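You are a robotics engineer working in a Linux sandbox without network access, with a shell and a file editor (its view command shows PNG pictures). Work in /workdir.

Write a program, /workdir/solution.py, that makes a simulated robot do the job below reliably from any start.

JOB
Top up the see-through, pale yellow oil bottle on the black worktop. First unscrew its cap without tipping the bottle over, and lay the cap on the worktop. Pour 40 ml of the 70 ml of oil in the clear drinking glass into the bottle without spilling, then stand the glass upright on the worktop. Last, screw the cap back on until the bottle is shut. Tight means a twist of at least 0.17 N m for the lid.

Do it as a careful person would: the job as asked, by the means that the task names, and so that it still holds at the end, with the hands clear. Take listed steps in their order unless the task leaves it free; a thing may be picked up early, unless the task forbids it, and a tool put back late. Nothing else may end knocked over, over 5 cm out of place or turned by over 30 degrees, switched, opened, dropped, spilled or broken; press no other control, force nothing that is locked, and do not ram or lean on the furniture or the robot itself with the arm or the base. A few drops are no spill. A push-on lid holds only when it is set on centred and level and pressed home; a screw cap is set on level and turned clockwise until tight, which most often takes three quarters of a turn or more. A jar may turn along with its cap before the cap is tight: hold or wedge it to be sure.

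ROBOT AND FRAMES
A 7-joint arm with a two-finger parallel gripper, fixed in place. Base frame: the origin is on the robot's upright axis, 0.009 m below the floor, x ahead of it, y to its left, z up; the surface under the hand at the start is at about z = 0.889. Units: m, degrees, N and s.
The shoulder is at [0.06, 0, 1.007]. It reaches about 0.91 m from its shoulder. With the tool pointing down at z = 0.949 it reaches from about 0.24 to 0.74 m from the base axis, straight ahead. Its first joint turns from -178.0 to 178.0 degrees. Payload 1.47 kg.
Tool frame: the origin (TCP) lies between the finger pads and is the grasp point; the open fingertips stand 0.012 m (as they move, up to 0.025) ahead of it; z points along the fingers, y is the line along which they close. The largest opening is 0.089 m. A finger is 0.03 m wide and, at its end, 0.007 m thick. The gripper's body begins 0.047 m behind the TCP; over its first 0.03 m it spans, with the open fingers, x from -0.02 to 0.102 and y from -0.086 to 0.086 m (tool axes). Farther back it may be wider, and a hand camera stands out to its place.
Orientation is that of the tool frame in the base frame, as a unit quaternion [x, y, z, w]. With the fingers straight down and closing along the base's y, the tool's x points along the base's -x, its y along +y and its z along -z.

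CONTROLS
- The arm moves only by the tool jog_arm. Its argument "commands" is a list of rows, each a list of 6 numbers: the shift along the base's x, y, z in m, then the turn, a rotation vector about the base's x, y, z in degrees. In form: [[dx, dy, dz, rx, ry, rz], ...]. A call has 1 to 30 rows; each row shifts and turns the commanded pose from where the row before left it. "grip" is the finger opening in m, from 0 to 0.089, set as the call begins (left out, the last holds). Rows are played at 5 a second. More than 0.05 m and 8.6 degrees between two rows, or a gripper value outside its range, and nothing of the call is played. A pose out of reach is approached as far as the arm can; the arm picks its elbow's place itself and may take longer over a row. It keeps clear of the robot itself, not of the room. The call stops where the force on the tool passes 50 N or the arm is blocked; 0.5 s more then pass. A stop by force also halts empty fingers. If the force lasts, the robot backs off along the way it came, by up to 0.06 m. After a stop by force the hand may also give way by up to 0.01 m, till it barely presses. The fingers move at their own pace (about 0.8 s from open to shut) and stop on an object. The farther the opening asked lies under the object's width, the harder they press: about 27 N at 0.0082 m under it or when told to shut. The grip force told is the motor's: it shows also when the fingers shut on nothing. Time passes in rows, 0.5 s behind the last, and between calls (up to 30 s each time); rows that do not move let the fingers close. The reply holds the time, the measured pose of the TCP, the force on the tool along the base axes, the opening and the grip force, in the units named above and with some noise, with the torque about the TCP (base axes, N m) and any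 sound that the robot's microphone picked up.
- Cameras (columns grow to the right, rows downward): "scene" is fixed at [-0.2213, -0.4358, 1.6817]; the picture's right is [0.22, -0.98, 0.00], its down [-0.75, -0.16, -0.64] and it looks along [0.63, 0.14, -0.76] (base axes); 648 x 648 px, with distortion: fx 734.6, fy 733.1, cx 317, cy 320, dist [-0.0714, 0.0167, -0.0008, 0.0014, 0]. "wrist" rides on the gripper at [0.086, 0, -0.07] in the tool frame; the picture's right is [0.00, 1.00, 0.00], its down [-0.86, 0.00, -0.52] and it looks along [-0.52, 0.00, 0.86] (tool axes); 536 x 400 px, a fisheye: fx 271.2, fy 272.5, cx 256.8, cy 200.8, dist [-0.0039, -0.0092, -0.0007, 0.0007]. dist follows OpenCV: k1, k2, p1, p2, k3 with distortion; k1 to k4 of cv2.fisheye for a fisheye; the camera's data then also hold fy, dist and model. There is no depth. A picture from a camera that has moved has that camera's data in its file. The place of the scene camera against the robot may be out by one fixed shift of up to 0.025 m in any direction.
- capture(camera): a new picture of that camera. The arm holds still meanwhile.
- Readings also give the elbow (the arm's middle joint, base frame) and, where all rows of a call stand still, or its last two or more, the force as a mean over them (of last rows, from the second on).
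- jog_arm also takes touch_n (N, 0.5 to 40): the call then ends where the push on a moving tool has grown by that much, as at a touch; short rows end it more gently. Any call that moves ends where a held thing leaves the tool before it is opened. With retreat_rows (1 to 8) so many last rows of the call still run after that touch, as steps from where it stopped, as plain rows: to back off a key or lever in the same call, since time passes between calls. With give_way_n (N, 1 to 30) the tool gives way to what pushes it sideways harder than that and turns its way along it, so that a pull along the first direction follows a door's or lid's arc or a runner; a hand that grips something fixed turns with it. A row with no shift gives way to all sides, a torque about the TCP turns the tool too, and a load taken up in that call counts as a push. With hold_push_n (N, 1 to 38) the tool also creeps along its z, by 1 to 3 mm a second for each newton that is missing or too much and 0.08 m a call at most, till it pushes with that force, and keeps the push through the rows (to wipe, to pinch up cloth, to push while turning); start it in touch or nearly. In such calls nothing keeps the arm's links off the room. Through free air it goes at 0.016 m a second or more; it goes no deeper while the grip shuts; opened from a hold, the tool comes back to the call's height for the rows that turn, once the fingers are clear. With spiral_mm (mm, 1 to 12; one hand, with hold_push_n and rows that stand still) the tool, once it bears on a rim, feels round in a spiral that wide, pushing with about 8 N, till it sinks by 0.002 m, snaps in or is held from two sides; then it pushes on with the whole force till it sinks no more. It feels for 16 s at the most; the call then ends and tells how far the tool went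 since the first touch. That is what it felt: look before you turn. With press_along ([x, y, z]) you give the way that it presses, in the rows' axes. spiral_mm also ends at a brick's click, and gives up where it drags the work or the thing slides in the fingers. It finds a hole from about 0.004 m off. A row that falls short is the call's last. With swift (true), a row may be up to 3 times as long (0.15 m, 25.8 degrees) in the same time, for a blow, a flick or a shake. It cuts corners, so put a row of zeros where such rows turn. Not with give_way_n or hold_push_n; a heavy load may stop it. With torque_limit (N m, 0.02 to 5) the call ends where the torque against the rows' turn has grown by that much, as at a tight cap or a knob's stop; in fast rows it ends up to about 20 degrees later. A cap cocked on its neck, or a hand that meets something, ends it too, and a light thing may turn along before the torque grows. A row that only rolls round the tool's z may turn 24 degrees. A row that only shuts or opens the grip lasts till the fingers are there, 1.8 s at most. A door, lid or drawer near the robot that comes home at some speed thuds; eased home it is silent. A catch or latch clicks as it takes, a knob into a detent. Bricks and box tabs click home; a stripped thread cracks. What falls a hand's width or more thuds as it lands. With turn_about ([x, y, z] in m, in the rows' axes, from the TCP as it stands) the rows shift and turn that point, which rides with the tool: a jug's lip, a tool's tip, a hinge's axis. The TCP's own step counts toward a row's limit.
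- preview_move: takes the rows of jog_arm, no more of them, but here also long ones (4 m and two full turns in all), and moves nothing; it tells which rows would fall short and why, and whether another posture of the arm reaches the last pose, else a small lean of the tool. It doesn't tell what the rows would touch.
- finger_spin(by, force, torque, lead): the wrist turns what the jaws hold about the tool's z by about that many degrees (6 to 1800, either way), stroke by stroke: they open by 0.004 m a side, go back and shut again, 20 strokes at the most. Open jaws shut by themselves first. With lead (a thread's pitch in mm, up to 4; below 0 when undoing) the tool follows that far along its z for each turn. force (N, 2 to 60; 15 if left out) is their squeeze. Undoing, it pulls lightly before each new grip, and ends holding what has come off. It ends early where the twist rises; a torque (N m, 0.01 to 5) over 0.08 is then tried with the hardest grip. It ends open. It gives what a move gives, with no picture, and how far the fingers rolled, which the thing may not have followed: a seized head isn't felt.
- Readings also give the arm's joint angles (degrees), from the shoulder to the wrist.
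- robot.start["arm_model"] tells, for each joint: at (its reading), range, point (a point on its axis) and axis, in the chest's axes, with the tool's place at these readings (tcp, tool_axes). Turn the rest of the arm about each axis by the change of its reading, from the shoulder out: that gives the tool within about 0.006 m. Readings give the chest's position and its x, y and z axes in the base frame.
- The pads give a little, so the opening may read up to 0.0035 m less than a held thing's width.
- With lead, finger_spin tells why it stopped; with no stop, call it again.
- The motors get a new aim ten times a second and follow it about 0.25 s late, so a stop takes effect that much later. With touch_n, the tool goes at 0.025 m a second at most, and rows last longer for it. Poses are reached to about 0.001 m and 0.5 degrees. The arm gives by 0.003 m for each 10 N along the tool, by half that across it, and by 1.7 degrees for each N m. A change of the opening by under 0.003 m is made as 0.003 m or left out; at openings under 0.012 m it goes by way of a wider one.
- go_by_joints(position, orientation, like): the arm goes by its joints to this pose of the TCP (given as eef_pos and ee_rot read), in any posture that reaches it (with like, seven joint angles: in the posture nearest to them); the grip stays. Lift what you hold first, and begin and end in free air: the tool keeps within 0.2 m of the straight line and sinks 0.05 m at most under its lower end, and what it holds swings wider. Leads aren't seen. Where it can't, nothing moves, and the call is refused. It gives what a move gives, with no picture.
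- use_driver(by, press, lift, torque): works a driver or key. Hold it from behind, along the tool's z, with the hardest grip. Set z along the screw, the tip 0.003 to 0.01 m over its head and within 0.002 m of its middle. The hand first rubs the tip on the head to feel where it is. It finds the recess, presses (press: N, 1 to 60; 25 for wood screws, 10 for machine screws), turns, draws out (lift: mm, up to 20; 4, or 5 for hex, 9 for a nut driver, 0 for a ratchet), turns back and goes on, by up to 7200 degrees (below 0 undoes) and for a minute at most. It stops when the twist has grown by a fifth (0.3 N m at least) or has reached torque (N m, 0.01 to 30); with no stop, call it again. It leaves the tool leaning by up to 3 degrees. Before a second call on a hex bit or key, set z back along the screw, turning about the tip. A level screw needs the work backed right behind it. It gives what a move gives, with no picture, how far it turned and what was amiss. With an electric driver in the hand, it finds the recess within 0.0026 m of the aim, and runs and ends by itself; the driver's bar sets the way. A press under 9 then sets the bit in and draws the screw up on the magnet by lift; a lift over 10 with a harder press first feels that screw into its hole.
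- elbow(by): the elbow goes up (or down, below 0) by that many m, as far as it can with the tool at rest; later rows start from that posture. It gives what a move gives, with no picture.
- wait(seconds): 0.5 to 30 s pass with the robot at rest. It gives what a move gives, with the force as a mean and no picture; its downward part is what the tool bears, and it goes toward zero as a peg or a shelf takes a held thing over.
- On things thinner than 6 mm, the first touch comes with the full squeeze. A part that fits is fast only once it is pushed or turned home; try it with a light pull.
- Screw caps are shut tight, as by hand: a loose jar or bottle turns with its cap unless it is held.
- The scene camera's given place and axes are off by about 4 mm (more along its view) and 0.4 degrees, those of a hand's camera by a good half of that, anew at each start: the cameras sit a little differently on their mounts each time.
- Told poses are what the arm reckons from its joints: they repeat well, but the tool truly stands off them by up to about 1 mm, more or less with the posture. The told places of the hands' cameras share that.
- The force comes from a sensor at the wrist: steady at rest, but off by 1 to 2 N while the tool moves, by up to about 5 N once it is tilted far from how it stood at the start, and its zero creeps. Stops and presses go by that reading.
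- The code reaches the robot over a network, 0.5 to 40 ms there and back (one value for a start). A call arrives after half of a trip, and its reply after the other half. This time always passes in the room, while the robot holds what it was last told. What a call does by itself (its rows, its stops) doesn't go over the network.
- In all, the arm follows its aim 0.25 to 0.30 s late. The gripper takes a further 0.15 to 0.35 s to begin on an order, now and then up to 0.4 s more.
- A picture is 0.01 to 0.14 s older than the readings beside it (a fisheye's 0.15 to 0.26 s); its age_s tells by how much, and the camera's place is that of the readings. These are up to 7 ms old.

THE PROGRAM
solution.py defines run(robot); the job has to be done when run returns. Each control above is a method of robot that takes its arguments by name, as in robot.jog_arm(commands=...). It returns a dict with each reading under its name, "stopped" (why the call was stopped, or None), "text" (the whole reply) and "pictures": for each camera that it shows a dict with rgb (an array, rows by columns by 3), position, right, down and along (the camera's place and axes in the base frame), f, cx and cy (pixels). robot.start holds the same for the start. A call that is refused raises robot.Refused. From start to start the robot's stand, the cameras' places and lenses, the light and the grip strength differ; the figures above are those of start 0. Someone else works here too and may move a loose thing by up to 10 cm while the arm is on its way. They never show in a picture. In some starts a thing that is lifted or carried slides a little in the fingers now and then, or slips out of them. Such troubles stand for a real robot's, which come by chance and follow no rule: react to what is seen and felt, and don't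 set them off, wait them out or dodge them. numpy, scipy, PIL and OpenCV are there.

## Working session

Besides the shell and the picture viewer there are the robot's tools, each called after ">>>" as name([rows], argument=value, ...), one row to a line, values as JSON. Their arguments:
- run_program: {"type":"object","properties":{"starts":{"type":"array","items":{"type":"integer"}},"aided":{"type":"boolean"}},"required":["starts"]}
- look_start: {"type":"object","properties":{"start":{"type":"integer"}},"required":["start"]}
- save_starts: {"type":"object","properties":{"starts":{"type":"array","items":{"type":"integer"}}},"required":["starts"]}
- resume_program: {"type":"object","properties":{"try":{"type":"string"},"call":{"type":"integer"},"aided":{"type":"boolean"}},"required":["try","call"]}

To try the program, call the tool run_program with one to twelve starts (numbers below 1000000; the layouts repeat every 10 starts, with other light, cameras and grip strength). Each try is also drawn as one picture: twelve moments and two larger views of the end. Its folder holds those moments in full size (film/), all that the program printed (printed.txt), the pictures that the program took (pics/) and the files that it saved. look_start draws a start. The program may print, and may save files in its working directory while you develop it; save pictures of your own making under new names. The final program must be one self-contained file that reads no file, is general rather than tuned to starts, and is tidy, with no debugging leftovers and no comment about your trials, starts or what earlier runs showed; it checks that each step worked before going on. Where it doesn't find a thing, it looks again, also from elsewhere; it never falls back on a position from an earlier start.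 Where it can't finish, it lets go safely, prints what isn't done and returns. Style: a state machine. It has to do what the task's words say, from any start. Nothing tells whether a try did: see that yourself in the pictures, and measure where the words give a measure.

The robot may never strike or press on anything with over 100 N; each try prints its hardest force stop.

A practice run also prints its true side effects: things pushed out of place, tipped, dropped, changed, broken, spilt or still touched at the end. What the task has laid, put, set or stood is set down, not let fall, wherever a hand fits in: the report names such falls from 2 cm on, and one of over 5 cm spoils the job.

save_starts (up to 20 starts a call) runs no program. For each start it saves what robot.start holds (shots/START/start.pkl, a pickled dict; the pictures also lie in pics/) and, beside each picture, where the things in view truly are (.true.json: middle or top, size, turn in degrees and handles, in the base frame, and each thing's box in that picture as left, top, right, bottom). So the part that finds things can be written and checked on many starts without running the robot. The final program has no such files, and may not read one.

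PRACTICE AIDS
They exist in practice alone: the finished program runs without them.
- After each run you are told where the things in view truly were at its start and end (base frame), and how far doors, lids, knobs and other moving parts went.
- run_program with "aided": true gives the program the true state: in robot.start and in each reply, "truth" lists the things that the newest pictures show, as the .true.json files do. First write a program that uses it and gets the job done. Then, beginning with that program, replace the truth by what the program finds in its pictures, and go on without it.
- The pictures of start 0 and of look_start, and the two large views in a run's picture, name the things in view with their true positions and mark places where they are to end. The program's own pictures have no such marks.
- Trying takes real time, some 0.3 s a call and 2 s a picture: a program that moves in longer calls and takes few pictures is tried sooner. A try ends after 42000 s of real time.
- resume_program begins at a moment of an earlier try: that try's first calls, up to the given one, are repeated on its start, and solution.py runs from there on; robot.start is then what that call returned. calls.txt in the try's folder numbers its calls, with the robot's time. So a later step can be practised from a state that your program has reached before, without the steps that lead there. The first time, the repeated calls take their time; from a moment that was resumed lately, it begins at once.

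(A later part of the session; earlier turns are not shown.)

```bash
cd /workdir && ls -la . src tmp && for f in src/*.py; do echo "#### $f"; cat $f; done
```

```text
.:
total 44
drwxr-xr-x  8 agent agent 4096 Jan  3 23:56 .
drwxr-xr-x 22 root  root  4096 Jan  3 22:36 ..
drwxr-xr-x  2 agent agent 4096 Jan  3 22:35 pics
drwxr-xr-x 15 agent agent 4096 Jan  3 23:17 runs
drwxr-xr-x 42 agent agent 4096 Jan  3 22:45 shots
-rw-r--r--  1 agent agent 5670 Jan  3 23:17 solution.py
drwxr-xr-x  2 agent agent 4096 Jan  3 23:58 src
drwxr-xr-x  3 agent agent 4096 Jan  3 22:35 start0
drwxr-xr-x  2 agent agent 4096 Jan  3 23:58 tmp

src:
total 40
drwxr-xr-x 2 agent agent  4096 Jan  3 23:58 .
drwxr-xr-x 8 agent agent  4096 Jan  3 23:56 ..
-rw-r--r-- 1 agent agent  1191 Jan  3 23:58 00_head.py
-rw-r--r-- 1 agent agent  1803 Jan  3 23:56 05_geom.py
-rw-r--r-- 1 agent agent  6268 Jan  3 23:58 10_view.py
-rw-r--r-- 1 agent agent  1576 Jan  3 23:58 20_room.py
-rw-r--r-- 1 agent agent 10645 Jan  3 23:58 40_arm.py

tmp:
total 20096
drwxr-xr-x 2 agent agent    4096 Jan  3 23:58 .
drwxr-xr-x 8 agent agent    4096 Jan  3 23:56 ..
-rw-r--r-- 1 agent agent 1842058 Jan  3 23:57 a.png
-rw-r--r-- 1 agent agent 1196318 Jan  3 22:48 b.png
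-rw-r--r-- 1 agent agent    3285 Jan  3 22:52 common.py
-rw-r--r-- 1 agent agent   21483 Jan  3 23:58 core.py
-rw-r--r-- 1 agent agent     623 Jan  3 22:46 e1.py
-rw-r--r-- 1 agent agent     532 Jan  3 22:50 e2.py
-rw-r--r-- 1 agent agent    1214 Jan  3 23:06 e3.py
-rw-r--r-- 1 agent agent     884 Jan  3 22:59 e4.py
-rw-r--r-- 1 agent agent     361 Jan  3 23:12 e5.py
-rw-r--r-- 1 agent agent    2385 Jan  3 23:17 e6.py
-rw-r--r-- 1 agent agent 3323704 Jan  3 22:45 g.png
-rwxr-xr-x 1 agent agent     101 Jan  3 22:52 last.sh
-rw-r--r-- 1 agent agent     900 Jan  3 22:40 lay.py
-rw-r--r-- 1 agent agent    2370 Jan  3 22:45 lib.py
-rw-r--r-- 1 agent agent    1664 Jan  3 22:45 m1.py
-rw-r--r-- 1 agent agent     889 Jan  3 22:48 m2.py
-rw-r--r-- 1 agent agent    1359 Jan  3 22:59 m3.py
-rw-r--r-- 1 agent agent    1559 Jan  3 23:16 m4.py
-rw-r--r-- 1 agent agent     861 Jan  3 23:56 m5.py
-rw-r--r-- 1 agent agent    1860 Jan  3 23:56 m6.py
-rw-r--r-- 1 agent agent     681 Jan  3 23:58 m7.py
-rw-r--r-- 1 agent agent     530 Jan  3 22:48 mont.py
-rw-r--r-- 1 agent agent 3798119 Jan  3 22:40 s0.png
-rw-r--r-- 1 agent agent 4013468 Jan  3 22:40 s1.png
-rw-r--r-- 1 agent agent 2093541 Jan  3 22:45 td.png
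-rw-r--r-- 1 agent agent 4188152 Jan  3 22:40 w0.png
#### src/00_head.py
"""Top up the oil bottle: uncap it, pour 40 ml from the glass, cap it again.

A wall cabinet hangs over the bottle, so the hand works from the side. While
it turns the cap it presses down, and the worktop's friction holds the bottle.
The oil is measured by its level in the glass.

Places are in the room frame: the origin is the worktop's front corner beside
the fridge, x runs to the back wall, y into the fridge and z up. Units are m,
degrees, N and ml.
"""
import itertools

import cv2
import numpy as np
from scipy.optimize import least_squares
from scipy.spatial.transform import Rotation

# The furniture, as boxes (low corner, high corner).
WORKTOP = ((0.01, -0.44), (0.55, -0.01))
WORKTOP_HEIGHT_GUESS = 0.88
FURNITURE = np.array([
    [(0.0, -2.0, -1.0), (1.0, 0.0, 0.0)],  # base units
    [(-0.06, 0.0, -1.0), (1.0, 0.7, 1.0)],  # fridge
    [(0.265, -2.0, 0.42), (1.0, 0.0, 1.5)],  # wall cabinet
    [(0.23, -2.0, 0.48), (1.0, -0.3, 0.52)],  # its handles
    [(0.57, -2.0, 0.0), (1.0, 0.0, 1.5)],  # back wall
    [(0.33, -1.0, 0.0), (1.0, -0.68, 0.36)],  # tap
])

MARGIN = 0.012


class Setback(Exception):
    """A step did not work out; its state may be tried again."""


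#### src/05_geom.py
# --------------------------------------------------------------------------
# Geometry
# --------------------------------------------------------------------------
UP = np.array([0.0, 0.0, 1.0])


def norm(v):
    return np.linalg.norm(v, axis=-1)


def unit(v):
    return v / (np.linalg.norm(v, axis=-1, keepdims=True) + 1e-12)


def turn(rotvec):
    return Rotation.from_rotvec(rotvec, degrees=True).as_matrix()


def ahead(heading):
    """The level unit vector of a heading in degrees."""
    a = np.radians(heading)
    return np.stack([np.cos(a), np.sin(a), np.zeros_like(a)], -1)


def heading_of(v):
    return float(np.degrees(np.arctan2(v[1], v[0])))


class Pose:
    def __init__(self, p=(0, 0, 0), r=None):
        self.p = np.array(p, float)
        self.r = np.eye(3) if r is None else np.array(r, float)

    def __matmul__(self, other):
        return Pose(self.apply(other.p), self.r @ other.r)

    def apply(self, points):
        return np.asarray(points) @ self.r.T + self.p

    def inv(self):
        return Pose(-self.p @ self.r, self.r.T)

    def shifted(self, by):
        return Pose(self.p + by, self.r)

    def stepped(self, row):
        return Pose(self.p + row[:3], turn(row[3:]) @ self.r)

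    def step_to(self, other):
        spin = Rotation.from_matrix(other.r @ self.r.T).as_rotvec(degrees=True)
        return np.r_[other.p - self.p, spin]

    @property
    def tilt(self):
        return float(np.degrees(np.arccos(np.clip(self.r[2, 2], -1, 1))))


def side_hand(position, heading, pitch):
    """The tool pointing along a heading, pitched down, its camera on top."""
    c, s = np.cos(np.radians(pitch)), np.sin(np.radians(pitch))
    z, x = c * ahead(heading) - s * UP, s * ahead(heading) + c * UP
    return Pose(position, np.c_[x, np.cross(z, x), z])


#### src/10_view.py
# --------------------------------------------------------------------------
# Pictures
# --------------------------------------------------------------------------
class View:
    """A picture with its lens and its camera's place in some frame."""

    def __init__(self, picture):
        self.rgb = np.asarray(picture["rgb"], np.float32)
        self.focal = np.array([picture["f"], picture.get("fy", picture["f"])])
        self.middle = np.array([picture["cx"], picture["cy"]])
        self.dist = np.r_[picture.get("dist", []), np.zeros(5)][:5]
        self.fisheye = picture.get("model") == "fisheye"
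        axes = np.c_[picture["right"], picture["down"], picture["along"]]
        self.told = Pose(picture["position"], Rotation.from_matrix(axes).as_matrix())
        self.pose = self.told
        self.shade = np.log(cv2.GaussianBlur(self.rgb, (0, 0), 0.8) + 12.0)
        rows, cols = np.indices(self.rgb.shape[:2])
        lit = norm((np.dstack([cols, rows]) - self.middle) / self.focal) < 1.0
        self.free = np.pad(lit[3:-3, 3:-3], 3).astype(np.float32)

    def place(self, room, mount=None):
        """Express the camera in the room frame, corrected for its mount."""
        self.pose = room.inv() @ self.told @ (mount or Pose())
        return self

    def project(self, points):
        x, y, z = np.moveaxis((np.asarray(points) - self.pose.p) @ self.pose.r, -1, 0)
        k = self.dist
        if self.fisheye:
            r = np.hypot(x, y) + 1e-12
            t = np.minimum(np.arctan2(r, z), 1.5)
            s = t * np.polyval([k[3], k[2], k[1], k[0], 1], t * t) / r
            flat = np.stack([x * s, y * s], -1)
        else:
            z = np.maximum(z, 1e-3)
            x, y = np.clip(x / z, -1.5, 1.5), np.clip(y / z, -1.5, 1.5)
            r2 = x * x + y * y
            s = np.polyval([k[4], k[1], k[0], 1], r2)
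            flat = np.stack([x * s + 2 * k[2] * x * y + k[3] * (r2 + 2 * x * x),
                             y * s + 2 * k[3] * x * y + k[2] * (r2 + 2 * y * y)], -1)
        return flat * self.focal + self.middle

    def on_level(self, pixels, height):
        """Where the rays of these pixels meet the level plane at a height."""
        flat = ((np.asarray(pixels, float) - self.middle) / self.focal).reshape(-1, 1, 2)
        if self.fisheye:
            flat = cv2.fisheye.undistortPoints(flat, np.eye(3), self.dist[:4])
        else:
            flat = cv2.undistortPoints(flat, np.eye(3), self.dist)
        rays = np.c_[flat[:, 0], np.ones(len(flat))] @ self.pose.r.T
        return self.pose.p + rays * ((height - self.pose.p[2]) / rays[:, 2:])

    def hide(self, points):
        """Mask out the part of the picture that these points span."""
        hull = cv2.convexHull(np.round(self.project(points)).astype(np.int32))
        cv2.fillConvexPoly(self.free, hull, 0.0)

    def shows(self, pixels):
        return sample(self.free, pixels) > 0.9


def sample(image, pixels):
    """Bilinear values of an image at an array of pixel positions."""
    flat = np.asarray(pixels, np.float32).reshape(-1, 2)
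    count = len(flat)
    grid = np.resize(flat, (count // 1024 + 1, 1024, 2))
    values = cv2.remap(image, grid, None, cv2.INTER_LINEAR, borderMode=cv2.BORDER_REPLICATE)
    values = values.reshape((-1,) + image.shape[2:])[:count]
    return values.reshape(np.shape(pixels)[:-1] + image.shape[2:])


def level_grid(low, high, step):
    x, y = np.meshgrid(np.arange(low[0], high[0], step), np.arange(low[1], high[1], step))
    return np.stack([x, y, np.zeros_like(x)], -1)


def peak_offset(left, top, right):
    """Sub-sample place of a peak, from the parabola through three samples."""
    return np.clip(0.5 * (right - left) / np.maximum(2 * top - left - right, 1e-9), -1, 1)


def speckle_pairs(views, reach):
    """Pixels that show the same speckles of the worktop in two views."""
    step, half = 0.0015, 16
    grid = level_grid(WORKTOP[0], WORKTOP[1], step)
    flats = []
    for view in views:
        pixels = view.project(grid)
        flat = sample(view.shade.mean(2), pixels)
        flat = cv2.GaussianBlur(flat, (0, 0), 1.0) - cv2.GaussianBlur(flat, (0, 0), 4.0)
        rays = unit(view.pose.p - grid)
        flats.append((np.clip(flat, -0.15, 0.15), view.shows(pixels) & (rays[..., 2] > 0.45)))
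    pairs = []
    rim = half + reach
    for i, j in itertools.combinations(range(len(views)), 2):
        (first, first_ok), (second, second_ok) = flats[i], flats[j]
        here, there = [], []
        for row, col in itertools.product(*(range(rim, n - rim, 20) for n in first.shape)):
            wide = np.s_[row - rim:row + rim + 1, col - rim:col + rim + 1]
            if not (first_ok[wide].all() and second_ok[wide].all()):
                continue
            patch = first[row - half:row + half + 1, col - half:col + half + 1]
            fit = cv2.matchTemplate(second[wide], patch, cv2.TM_CCOEFF_NORMED)
            _, best, _, (x, y) = cv2.minMaxLoc(fit)
            if best > 0.7 and 0 < min(x, y) and max(x, y) < 2 * reach:
                here.append(grid[row, col])
                there.append(grid[row, col] + step * np.array(
                    [x - reach + peak_offset(*fit[y, x - 1:x + 2]),
                     y - reach + peak_offset(*fit[y - 1:y + 2, x]), 0]))
        if here:
            pairs.append((i, j, views[i].project(here), views[j].project(there)))
    return pairs


def calibrate(views, room):
    """The worktop's height and the hand camera's mount that make the views agree."""
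    def unpack(x):
        return room @ Pose([0, 0, x[6]]), Pose(x[:3], turn(x[3:6]))

    def misfit(x, pairs):
        for view in views:
            view.place(*unpack(x))
        gaps = [(views[i].on_level(a, 0) - views[j].on_level(b, 0))[:, :2].ravel()
                for i, j, a, b in pairs]
        return np.r_[np.concatenate(gaps) / 0.0005, x / scale]

    scale = np.array([0.002] * 3 + [0.3] * 3 + [0.02])
    x = np.zeros(7)
    for reach in (14, 4, 3):
        for view in views:
            view.place(*unpack(x))
        pairs = speckle_pairs(views, reach)
        if sum(len(pair[2]) for pair in pairs) < 60:
            return None
        x = least_squares(misfit, x, args=(pairs,), loss="soft_l1", x_scale=scale).x
    return unpack(x)


#### src/20_room.py
def find_room(views, height, headings):
    """The dark worktop's corner between the bright floor and the fridge's side."""
    step, depth, width, band = 0.005, 100, 86, 8
    kernel = np.zeros((width + band, band + depth), np.float32)
    kernel[:width, band:] += 1 / (depth * width)
    kernel[:width, band:2 * band] += 1 / (band * width)
    kernel[:width, :band] -= 1 / (band * width)
    kernel[width - band:width, band:] += 1 / (band * depth)
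    kernel[width:, band:] -= 1 / (band * depth)

    floor = level_grid((-1.2, -1.2), (1.2, 1.2), step) + height * UP
    dark, weight = 0.0, 0.3
    for view in views:
        pixels = view.place(Pose()).project(floor)
        grey = cv2.GaussianBlur(view.shade.mean(2), (0, 0), 1.5)
        values, seen = sample(grey, pixels), view.shows(pixels)
        limit = np.percentile(values[seen], 12) + 0.45
        share = seen * (1.0 if view.fisheye else 0.4)
        dark, weight = dark + share * np.tanh((limit - values) / 0.2), weight + share
    dark = (dark / weight).astype(np.float32)

    grid = level_grid((0.05, -0.6), (1.1, 0.7), step)
    best, room = 1.5, None
    for heading in headings:
        turned = grid @ turn(heading * UP).T
        fit = cv2.matchTemplate(sample(dark, (turned[..., :2] + 1.2) / step), kernel, cv2.TM_CCORR)
        _, score, _, (col, row) = cv2.minMaxLoc(fit)
        if score > best:
            corner = turned[row + width - 1:row + width + 1, col + band - 1:col + band + 1]
            best, room = score, Pose(corner.mean((0, 1)) + height * UP, turn(heading * UP))
    return room


#### src/40_arm.py
# --------------------------------------------------------------------------
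# The arm
# --------------------------------------------------------------------------
def fingertip(opening):
    """How far the fingertips stand ahead of the TCP."""
    return 0.025 - 0.013 * max(0.0, (opening - 0.015) / 0.074) ** 2.3


def hand_boxes(opening):
    """Corners of the boxes that hold what the hand camera sees of the hand."""
    half = opening / 2
    boxes = [((-0.025, 0.027), (-0.054, 0.054), (-0.07, -0.044))]
    for side in (-1, 1):
        boxes += [((-0.016, 0.016), (side * (half - 0.001), side * (half + 0.014)),
                   (-0.03, fingertip(opening) + 0.002)),
                  ((-0.012, 0.014), (side * (half - 0.008), side * (0.065 + half / 2)),
                   (-0.06, fingertip(opening) - 0.042))]
    return [np.array(list(itertools.product(*box))) for box in boxes]


def hand_balls(opening):
    """Balls (x, y, z, radius) around the hand behind its finger pads."""
    balls = [(0.094, 0, -0.083, 0.023), (0.06, 0, -0.11, 0.012), (-0.036, 0, -0.101, 0.026)]
    balls += [(0, 0, z, 0.043) for z in (-0.16, -0.2, -0.25)]
    for side in (-1, 1):
        balls += [(0, side * (0.053 + opening / 4), -0.053, 0.012),
                  (0, side * (0.006 + opening / 2), -0.025, 0.014),
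                  (0, side * 0.026, -0.072, 0.028), (0, side * 0.02, -0.125, 0.037)]
    return np.array(balls)


def pad_balls(opening):
    return np.array([(x, side * (opening / 2 + 0.005), fingertip(opening) - z, 0.008)
                     for x in (-0.009, 0.009) for side in (-1, 1) for z in (0.006, 0.025)])


def gap(balls, cylinders):
    """The least distance from balls to the furniture and to upright cylinders."""
    p, radius = balls[:, None, :3], balls[:, 3:]
    beyond = np.maximum(FURNITURE[:, 0] - p, p - FURNITURE[:, 1])
    parts = [beyond]
    if len(cylinders):
        c = np.asarray(cylinders)
        parts.append(np.stack([norm(p[..., :2] - c[:, :2]) - c[:, 2], p[..., 2] - c[:, 3]], -1))
    return min((norm(np.maximum(d, 0)) + np.minimum(d.max(-1), 0) - radius).min() for d in parts)


def split(start, goal, stride, swing):
    """The rows of a straight move."""
    step = start.step_to(goal)
    count = int(max(norm(step[:3]) / stride, norm(step[3:]) / swing)) + 1
    return [step / count] * count


class Arm:
    """The robot's controls in the room frame, with a model to keep it off the room."""

    def __init__(self, robot):
        self.robot = robot
        self.reply = robot.start
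        self.model = {key: np.array(value) for key, value in robot.start["arm_model"].items()}
        self.chest = Pose(robot.start["chest position"])
        self.room = Pose()
        self.mount = Pose()
        self.commanded = self.pose
        self.load = np.zeros((0, 4))

    # Readings

    @property
    def pose(self):
        rotation = Rotation.from_quat(self.reply["ee_rot"]).as_matrix()
        return self.room.inv() @ Pose(self.reply["eef_pos"], rotation)

    @property
    def aim(self):
        return self.room.inv() @ self.commanded

    @property
    def joints(self):
        return np.array(self.reply["joint angles"], float)

    @property
    def opening(self):
        return self.reply["opening"]

    def rest(self, seconds):
        """Stand still; gives the mean upward force on the tool."""
        self.reply = self.robot.wait(seconds=seconds)
        return self.reply.get("mean force", self.reply["ft_force"])[2]

    def view(self, picture):
        """A hand camera picture in the room frame, with the hand masked out."""
        view = View(picture).place(self.room, self.mount)
        for corners in hand_boxes(self.opening):
            view.hide(self.pose.apply(corners))
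        return view

    def look(self):
        self.rest(0.6)
        return self.view(self.robot.capture(camera="wrist")["pictures"]["wrist"])

    # Model

    def links(self, joints):
        """A point and the axis of each joint, and the tool's pose."""
        frame, points, axes = self.room.inv() @ self.chest, [], []
        spins = turn(unit(self.model["axis"]) * (joints - self.model["at"])[:, None])
        for point, axis, spin in zip(self.model["point"], self.model["axis"], spins):
            points.append(frame.apply(point))
            axes.append(frame.r @ axis)
            frame = frame @ Pose(point - spin @ point, spin)
        tool = frame @ Pose(self.model["tcp"], self.model["tool_axes"].T)
        return np.array(points), np.array(axes), tool

    def solve(self, joints, goal, raise_elbow=0.02):
        """Joint angles near the given ones that reach a pose, or None."""
        low, high = self.model["range"].T
        weights = np.array([1, 1, 1, 0.3, 0.3, 0.3])
        for attempt in range(40):
            points, axes, tool = self.links(joints)
            error = tool.step_to(goal)
            error = weights * np.r_[error[:3], np.radians(error[3:])]
            if norm(error) < 0.001:
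                return joints
            jacobian = weights[:, None] * np.c_[np.cross(axes, tool.p - points), axes].T
            pull = -np.eye(7)[2] * np.radians(joints[2]) * raise_elbow * (attempt < 15)
            change = pull + jacobian.T @ np.linalg.solve(
                jacobian @ jacobian.T + 2e-4 * np.eye(6), error - jacobian @ pull)
            change /= max(1.0, np.abs(change).max() / 0.3)
            joints = np.clip(joints + np.degrees(change), low + 3, high - 3)
        return None

    def clearance(self, joints, cylinders, pads=True):
        points, axes, tool = self.links(joints)
        elbow, wrist = points[3], points[4]
        balls = [(*(wrist - back * axes[4] + aside * axes[5]), radius)
                 for back, aside, radius in ((0, 0.02, 0.045), (0, -0.02, 0.045),
                                             (0, -0.055, 0.045), (0.06, -0.07, 0.03),
                                             (0.12, -0.04, 0.03), (0.17, 0, 0.05),
                                             (0.23, 0, 0.05), (0.29, 0, 0.055))]
        balls += [(*(wrist - 0.27 * axes[4] - 0.08 * axes[3]), 0.05)]
        balls += [(*(elbow + aside * axes[3]), 0.06) for aside in (-0.07, 0.0, 0.03)]
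        carried = [hand_balls(self.opening)] + pads * [pad_balls(self.opening), self.load]
        carried = np.vstack(carried)
        return gap(np.r_[balls, np.c_[tool.apply(carried[:, :3]), carried[:, 3]]], cylinders)

    def foresee(self, poses, cylinders, joints=None, pads=True):
        """The least clearance along straight moves through poses, and the last posture."""
        joints = self.joints if joints is None else joints
        at, least = self.links(joints)[2], np.inf
        for goal in poses:
            for row in split(at, goal, 0.02, 8):
                at = at.stepped(row)
                joints = self.solve(joints, at)
                if joints is None:
                    return -1.0, None
                least = min(least, self.clearance(joints, cylinders, pads))
        return least, joints

    def posture(self, goal):
        """The working posture for a pose: elbow up, the wrist bent toward the fridge."""
        wrist = (self.room @ goal).apply([0, 0, -0.25]) - self.model["point"][0]
        seed = np.array([heading_of(wrist), -10, 0, 115, 70, 70, -100], float)
        return self.solve(seed, goal, raise_elbow=0.3)

    # Moves

    def jog(self, rows, **options):
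        """Play rows; gives the reason if they were stopped."""
        rows = np.reshape(rows, (-1, 2, 3)) @ self.room.r.T
        rows = rows.reshape(-1, 6)
        for first in range(0, len(rows), 30):
            part = rows[first:first + 30]
            self.reply = self.robot.jog_arm(commands=part.tolist(), **options)
            if self.reply["stopped"]:
                self.commanded = self.room @ self.pose
                return self.reply["stopped"]
            for row in part:
                self.commanded = self.commanded.stepped(row)
        return None

    def grip(self, opening):
        self.jog(np.zeros(6), grip=opening)
        for _ in range(4):
            before = self.opening
            self.rest(0.5)
            if abs(self.opening - before) < 0.0005:
                break
        return self.opening

    def move(self, *poses, stride=0.03, swing=7.0):
        rows = []
        for start, goal in zip((self.aim,) + poses, poses):
            rows += split(start, goal, stride, swing)
        stopped = self.jog(rows)
        miss = self.pose.step_to(poses[-1])
        if stopped or norm(miss[:3]) > 0.005 or norm(miss[3:]) > 3:
            self.commanded = self.room @ self.pose
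            raise Setback(stopped or "the arm fell short of its aim")

    def route(self, goal, cylinders):
        """Poses that lead to a goal clear of the room, or None."""
        start = self.aim
        need = min(MARGIN, self.clearance(self.joints, cylinders) - 0.003)
        routes = [[goal]]
        for height in (0.17, 0.23, 0.30):
            up, down = (pose.shifted(max(0.0, height - pose.p[2]) * UP) for pose in (start, goal))
            routes += [[down, goal], [up, goal], [up, down, goal]]
            for place in ((0.25, -0.24), (0.17, -0.32), (0.10, -0.20)):
                out, back = Pose((*place, up.p[2]), start.r), Pose((*place, down.p[2]), goal.r)
                routes += [[up, back, down, goal], [up, out, back, down, goal]]

        def length(route):
            return sum(norm(b.p - a.p) for a, b in zip([start] + route, route))

        for route in sorted(routes, key=length):
            if self.foresee(route, cylinders)[0] >= need:
                return route
        return None

    def travel(self, goal, cylinders, **pace):
        route = self.route(goal, cylinders)
        if route is None:
            raise Setback("there is no clear way for the arm")
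        self.move(*route, **pace)

    def take_posture(self, goal, cylinders):
        """Go to a pose by the joints, into the working posture, if that way is clear."""
        like = self.posture(goal)
        if like is None or min(self.clearance(joints, cylinders) for joints
                               in np.linspace(self.joints, like, 25)) < 2 * MARGIN:
            return False
        target = self.room @ goal
        try:
            self.reply = self.robot.go_by_joints(
                position=target.p.tolist(), like=like.tolist(),
                orientation=Rotation.from_matrix(target.r).as_quat().tolist())
        except self.robot.Refused:
            return False
        self.commanded = self.room @ self.pose if self.reply["stopped"] else target
        return not self.reply["stopped"]
```

```bash
cd /workdir && cat tmp/lib.py tmp/common.py tmp/e6.py tmp/m6.py tmp/m7.py tmp/mont.py tmp/last.sh
```

```text
import json,pickle,numpy as np,cv2
def project(cam,P):
    P=np.asarray(P,float)-np.asarray(cam['position'])
    x=P@np.asarray(cam['right']);y=P@np.asarray(cam['down']);z=P@np.asarray(cam['along'])
    k=cam['dist']
    if cam['model']=='fisheye':
        r=np.hypot(x,y)+1e-12;t=np.arctan2(r,z);t2=t*t
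        s=t*(1+t2*(k[0]+t2*(k[1]+t2*(k[2]+t2*k[3]))))/r
        a,b=x*s,y*s
    else:
        x=x/z;y=y/z;r2=x*x+y*y;s=1+r2*(k[0]+r2*(k[1]+r2*k[4]))
        a=x*s+2*k[2]*x*y+k[3]*(r2+2*x*x);b=y*s+k[2]*(r2+2*y*y)+2*k[3]*x*y
    return np.stack([cam['f']*a+cam['cx'],cam['fy']*b+cam['cy']],-1)
def ray(cam,px):
    px=np.asarray(px,float);a=(px[...,0]-cam['cx'])/cam['f'];b=(px[...,1]-cam['cy'])/cam['fy'];k=cam['dist']
    if cam['model']=='fisheye':
        d=np.hypot(a,b)+1e-12;t=d.copy()
        for _ in range(10):
            t2=t*t;t=d/(1+t2*(k[0]+t2*(k[1]+t2*(k[2]+t2*k[3]))))
        x,y,z=np.sin(t)*a/d,np.sin(t)*b/d,np.cos(t)
    else:
        x,y=a.copy(),b.copy()
        for _ in range(10):
            r2=x*x+y*y;s=1+r2*(k[0]+r2*(k[1]+r2*k[4]))
            x,y=(a-2*k[2]*x*y-k[3]*(r2+2*x*x))/s,(b-k[2]*(r2+2*y*y)-2*k[3]*x*y)/s
        z=np.ones_like(x)
    v=x[...,None]*np.asarray(cam['right'])+y[...,None]*np.asarray(cam['down'])+z[...,None]*np.asarray(cam['along'])
    return v/np.linalg.norm(v,axis=-1,keepdims=True)
def start(i):
    d=pickle.load(open(f'/workdir/shots/{i}/start.pkl','rb'));T={}
    for c in ['scene','wrist']:
        for t in json.load(open(f'/workdir/shots/{i}/pics/000_{c}.true.json'))['things']: T[t['name']]=t
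    b=T['olive oil bottle'];o=np.array(b['centre']);o[2]=b['foot_top_z'][0]
    g=np.array(T['table glass']['centre'])-o
    a=np.arctan2(g[1],g[0])-np.arctan2(-.225,-.16)
    R=np.array([[np.cos(a),np.sin(a),0],[-np.sin(a),np.cos(a),0],[0,0,1]])
    return d,T,o,R
def toroom(cam,o,R):
    c=dict(cam);c['position']=R@(np.array(cam['position'])-o)
    for k in('right','down','along'):c[k]=R@np.array(cam[k])
    return c
def loadpic(p):
    c=json.load(open(p[:-4]+'.json'));c['rgb']=cv2.imread(p)[...,::-1].copy()
    for k in('position','right','down','along','dist'):c[k]=np.array(c[k])
    return c
def tri(L):
    A=0;b=0
    for c,p in L:
        d=ray(c,p);M=np.eye(3)-np.outer(d,d);A=A+M;b=b+M@c['position']
    X=np.linalg.solve(A,b)
    return np.round(X,4),[np.round(project(c,X)-p,1) for c,p in L]
import builtins
_log=open("log.txt","w")
def print(*a,**k): builtins.print(*a,file=_log,flush=True,**k)
import numpy as np, cv2, pickle, json
from scipy.spatial.transform import Rotation as Rot
np.set_printoptions(precision=4,suppress=True,linewidth=200)
def tool(yaw,pitch,roll=0):
    """z heads along yaw, pitch degrees below level, camera on top."""
    y,p=np.radians([yaw,pitch])
    z=np.array([np.cos(y)*np.cos(p),np.sin(y)*np.cos(p),-np.sin(p)])
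    x=np.array([np.cos(y)*np.sin(p),np.sin(y)*np.sin(p),np.cos(p)])
    return Rot.from_matrix(np.c_[x,np.cross(z,x),z])*Rot.from_euler('z',roll,degrees=True)
class A:
    def __init__(s,robot,o=None,yaw=None):
        s.r=robot;s.last=robot.start
        if o is None:
            T={t['name']:t for t in robot.start['truth']}
            b=T['olive oil bottle'];o=np.array(b['centre']);o[2]=b['foot_top_z'][0];yaw=b['yaw'];s.T=T
        s.o=np.array(o);s.yaw=yaw;s.R=Rot.from_euler('z',yaw,degrees=True)
    @property
    def p(s): return s.R.inv().apply(np.array(s.last['eef_pos'])-s.o)
    @property
    def q(s): return s.R.inv()*Rot.from_quat(s.last['ee_rot'])
    def show(s,tag=''):
        l=s.last
        print(tag,'t',l['clock'],'p',s.p,'F',s.R.inv().apply(l['ft_force']).round(2),'M',s.R.inv().apply(l['moment']).round(3),'op',l['opening'],l['grip_force'],'J',l['joint angles'],l['stopped'],[x for x in l['text'].split('\n') if x.split(':')[0] not in('clock','eef_pos','ee_rot','ft_force','moment','opening','grip_force','joint angles','elbow','chest position','chest axes','truth',"joints allow a turn about the tool's z of")])
    def jog(s,rows,**k):
        rows=np.array(rows,float).reshape(-1,6);rows=np.c_[s.R.apply(rows[:,:3]),s.R.apply(rows[:,3:])]
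        for i in range(0,len(rows),30):
            s.last=s.r.jog_arm(commands=rows[i:i+30].tolist(),**k)
            if s.last['stopped']:break
        return s.last
    def go(s,p,q=None,step=.04,turn=8,tag='go',still=0,**k):
        d=np.array(p)-s.p;w=np.zeros(3) if q is None else (q*s.q.inv()).as_rotvec(degrees=True)
        n=int(max(1,np.ceil(np.linalg.norm(d)/step),np.ceil(np.linalg.norm(w)/turn)))
        s.jog([np.r_[d,w]/n]*n+[np.zeros(6)]*still,**k);s.show(tag)
    def hub(s):
        s.go([-.28,-.2,.40])
        j7=s.last['joint angles'][6];n=int(abs(j7)/20)+1
        s.jog([[0,0,0,0,0,j7/n]]*n);s.show('hub')
    def pic(s,c='wrist',names=('olive oil bottle','lid','table glass')):
        r=s.r.capture(camera=c)
        for t in r.get('truth',[]):
            if t['name'] in names: print('   ',s.R.inv().apply(np.array(t['centre'])-s.o),{k:v for k,v in t.items() if k not in('box','centre','size')})
        return r
    def st(s,c='wrist'):
        r=s.r.capture(camera=c);T={t['name']:t for t in r['truth']};o=''
        for n in('olive oil bottle','lid'):
            if n in T:
                t=T[n];o+=f" {n[:3]} {(1000*s.R.inv().apply(np.array(t['centre'])-s.o)).round()} y{t['yaw']} t{t['tilt']}"+str({k:v for k,v in t.items() if k not in('box','centre','size','name','yaw','tilt','foot_top_z')} or '')
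        l=s.last
        print('F',s.R.inv().apply(l['ft_force']).round(1),'M',s.R.inv().apply(l['moment']).round(2),(1000*s.p).round(1),l['opening'],l['grip_force'],l['stopped'] or '',l.get('sound',''),o)
        return T
def run(robot):
    a=A(robot,[0.627, 0.128, 0.87],-3);sh=a.show
    a.show=lambda t='':(sh(t) if a.last['stopped'] else None)
    a.go(a.p-[0,0,.001],tool(45,25));a.jog([[0,0,.003,0,0,0]]*10)
    a.go([-.03,-.12,.25],tool(60,25));a.go([0,-.12,.2],tool(85,25));a.go([0,-.12,.06],tool(85,25));sh()
    a.jog([[0,0,-.004,0,0,0]]*12,touch_n=3);sh('touch');a.jog([0,0,.001,0,0,0]);a.st()
    a.jog([0]*6,grip=.05);a.st()
    a.go([0,-.14,.18],grip=.085);a.pic(names=())
    P=15;g=np.array([-.1605,-.2247,.042])
    a.go(g+[-.015,-.08,.12],tool(80,P));a.pic(names=());a.go(g+[-.015,-.08,0],tool(80,P));a.pic(names=());sh()
    a.go(g+[-.007,-.04,0],tool(80,P));a.pic(names=())
    a.go(g,tool(80,P),step=.015);a.pic(names=())
    def w(t):
        for i in range(3):a.last=robot.wait(seconds=10);print(t,a.last['mean force'])
    def weigh():
        a.go(g+[0,0,.01]);w('full');a.go(g,step=.003);a.jog([0]*6,grip=.075);a.go(g+[0,0,.01]);w('empty');a.go(g);a.jog([0]*6,grip=0)
    a.jog([0]*6,grip=0);sh('grip');weigh();weigh()
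    q0=a.q;p0=a.p;T=a.pic()['truth'];T={t['name']:t for t in T}
    g0=a.R.inv().apply(np.array(T['table glass']['centre'])-a.o);b=a.R.inv().apply(np.array(T['olive oil bottle']['centre'])-a.o);b[2]=.218
    ph0=np.radians(80-75);lip=q0.inv().apply(g0+[.029*np.cos(ph0),.029*np.sin(ph0),.045]-p0)
    ph=np.radians(55-75);d=np.array([np.cos(ph),np.sin(ph),0]);ax=np.cross([0,0,1],d)
    def pose(th,back,up):
        q=Rot.from_rotvec(ax*th,degrees=True)*Rot.from_euler('z',ph-ph0)*q0
        return b-d*back+[0,0,up]-q.apply(lip),q
    a.go(g+[0,0,.18],step=.02);a.go(*pose(0,.06,.05),step=.02,turn=4);a.pic()
    a.go(*pose(25,.03,.04),step=.01,turn=3);a.pic(names=())
    a.go(*pose(42,.006,.025),step=.005,turn=2);a.pic(names=());sh()
    a.go(*pose(46,.006,.012),step=.003,turn=1);a.pic();sh()
    for th in range(48,71,2):
        a.go(*pose(th,.006,.012),turn=.25);a.pic(names=());sh(th)
    a.pic('scene',())
    a.last=robot.wait(seconds=5);a.pic(names=())
    a.go(*pose(56,.006,.012),turn=2);a.go(*pose(42,.006,.025),turn=2);a.go(*pose(25,.03,.04),step=.01,turn=3);a.go(*pose(0,.06,.05),step=.02,turn=4)
    a.go(g+[0,0,.18],q0,step=.02,turn=4);a.go(g+[0,0,.01],step=.02);weigh();weigh()
    a.jog([0]*6,grip=.085);a.pic(names=());a.go(g+[-.007,-.04,0]);a.pic(names=());a.go(g+[-.015,-.08,0]);a.pic();a.go([-.3,-.3,.4],tool(45,60));a.pic('scene',())
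from core import *
import lib,time
np.set_printoptions(precision=4,suppress=True)
d,T,o,R=lib.start(1);room=Pose(o+[0,0,.008],R.T)
V={i:View(lib.loadpic(f'/workdir/runs/004_start1/pics/{i:03d}_wrist.png')) for i in(0,5,7,12,15,17,19,22,27,30,33)}
for S in([0,5,7,17],[5,7,15,27],[0,5,7,15,17,22,27,30,33]):
    t=time.time();rm,m=calibrate([V[i] for i in S],room);print(rm.p-o,m.p,Pose().step_to(m)[3:],time.time()-t)
for i in(99,101,103,140,217,219,221,143,147,150):V[i]=View(lib.loadpic(f'/workdir/runs/011_start1/pics/{i:03d}_wrist.png'))
import glob
for k,f in enumerate(sorted(glob.glob('/workdir/runs/010_start1/pics/*wrist.png'))[-2:]):V[300+k]=View(lib.loadpic(f))
for v in V.values():v.place(rm,m)
def draw(v,c,rings,size=450,g=1.6):
    P=[v.project(np.array([c[0],c[1],z])+r*ahead(np.arange(0,360,10.))) for r,z in rings];A=np.vstack(P)
    mid=(A.max(0)+A.min(0))/2;s=size/((A.max(0)-A.min(0)).max()+20)
    x,y=np.meshgrid(np.arange(size),np.arange(size));im=np.clip(g*cv2.remap(v.rgb,((x-size/2)/s+mid[0]).astype('f'),((y-size/2)/s+mid[1]).astype('f'),cv2.INTER_CUBIC),0,255).astype(np.uint8)
    for k,p in enumerate(P):
        for q in (p-mid)*s+size/2: cv2.circle(im,tuple(np.round(q).astype(int)),1,[(255,0,0),(0,255,255),(255,0,255),(0,0,255)][k%4],-1)
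    return im
if __name__=='__main__':
    g=(-.1605,-.2247)
    G=lambda h:[(.0295,.09),(.0265,.09),(.0205+.006*(h-.006)/.084,h),(.0205,.006),(.0225,0)]
    B=[(.017,.222),(.017,.206),(.0165,.203),(.0135,.19),(.0495,.145),(.0495,.005)]
    B2=[(.014,.218),(.0165,.204),(.0135,.19)]
    L=[draw(V[99],g,G(.047)),draw(V[103],g,G(.047)),draw(V[30],g,G(.047),g=2.5),draw(V[217],g,G(.028)),draw(V[12],(0,0),B,g=1.3),draw(V[17],(0,0),B[:4],g=1.3),draw(V[22],(0,0),B[:4],g=1.3),draw(V[301],(-.002,0),B2,g=1.3)]
    cv2.imwrite('a.png',np.vstack([np.hstack(L[:4]),np.hstack(L[4:])])[...,::-1])
from core import *
import lib,time
np.set_printoptions(precision=3,suppress=True,linewidth=200)
class Rb: pass
for i in range(40):
    d,T,o,R=lib.start(i);true=Pose(o,R.T)@Pose([-.333,.092,0]);rb=Rb();rb.start=d;arm=Arm(rb);t=time.time()
    room=find_room([arm.view(d['pictures']['wrist']),View(d['pictures']['scene'])],.88,np.arange(-100,100,1.5))
    e=Pose().step_to(true.inv()@room);arm.room=room
    hub=Pose([.04,-.30,.41],arm.pose.r);c,j=arm.foresee([hub],[]);g=side_hand([.09,-.3,.36],40,65);l=arm.posture(g)
    print(i,e[[0,1,5]],round(arm.clearance(arm.joints,[]),3),round(c,3),round(min(arm.clearance(q,[]) for q in np.linspace(j,l,25)),3),l.round() if i<10 else '')
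import sys,cv2,numpy as np
out,n,s=sys.argv[1],int(sys.argv[2]),float(sys.argv[3])
L=[]
for f in sys.argv[4:]:
    im=cv2.resize(cv2.imread(f),None,fx=s,fy=s,interpolation=cv2.INTER_CUBIC if s>1 else cv2.INTER_AREA);cv2.putText(im,f.split('/')[-1][:-4],(3,12),0,.45,(0,255,255),1);L.append(im)
h=max(x.shape[0] for x in L);w=max(x.shape[1] for x in L)
L=[cv2.copyMakeBorder(x,0,h-x.shape[0],0,w-x.shape[1],0) for x in L]
while len(L)%n:L.append(L[0]*0)
cv2.imwrite(out,np.vstack([np.hstack(L[i:i+n]) for i in range(0,len(L),n)]))
#!/bin/bash
for d in $(ls -d /workdir/runs/* | tail -${1:-1}); do echo "== $d"; cat $d/log.txt; done
```

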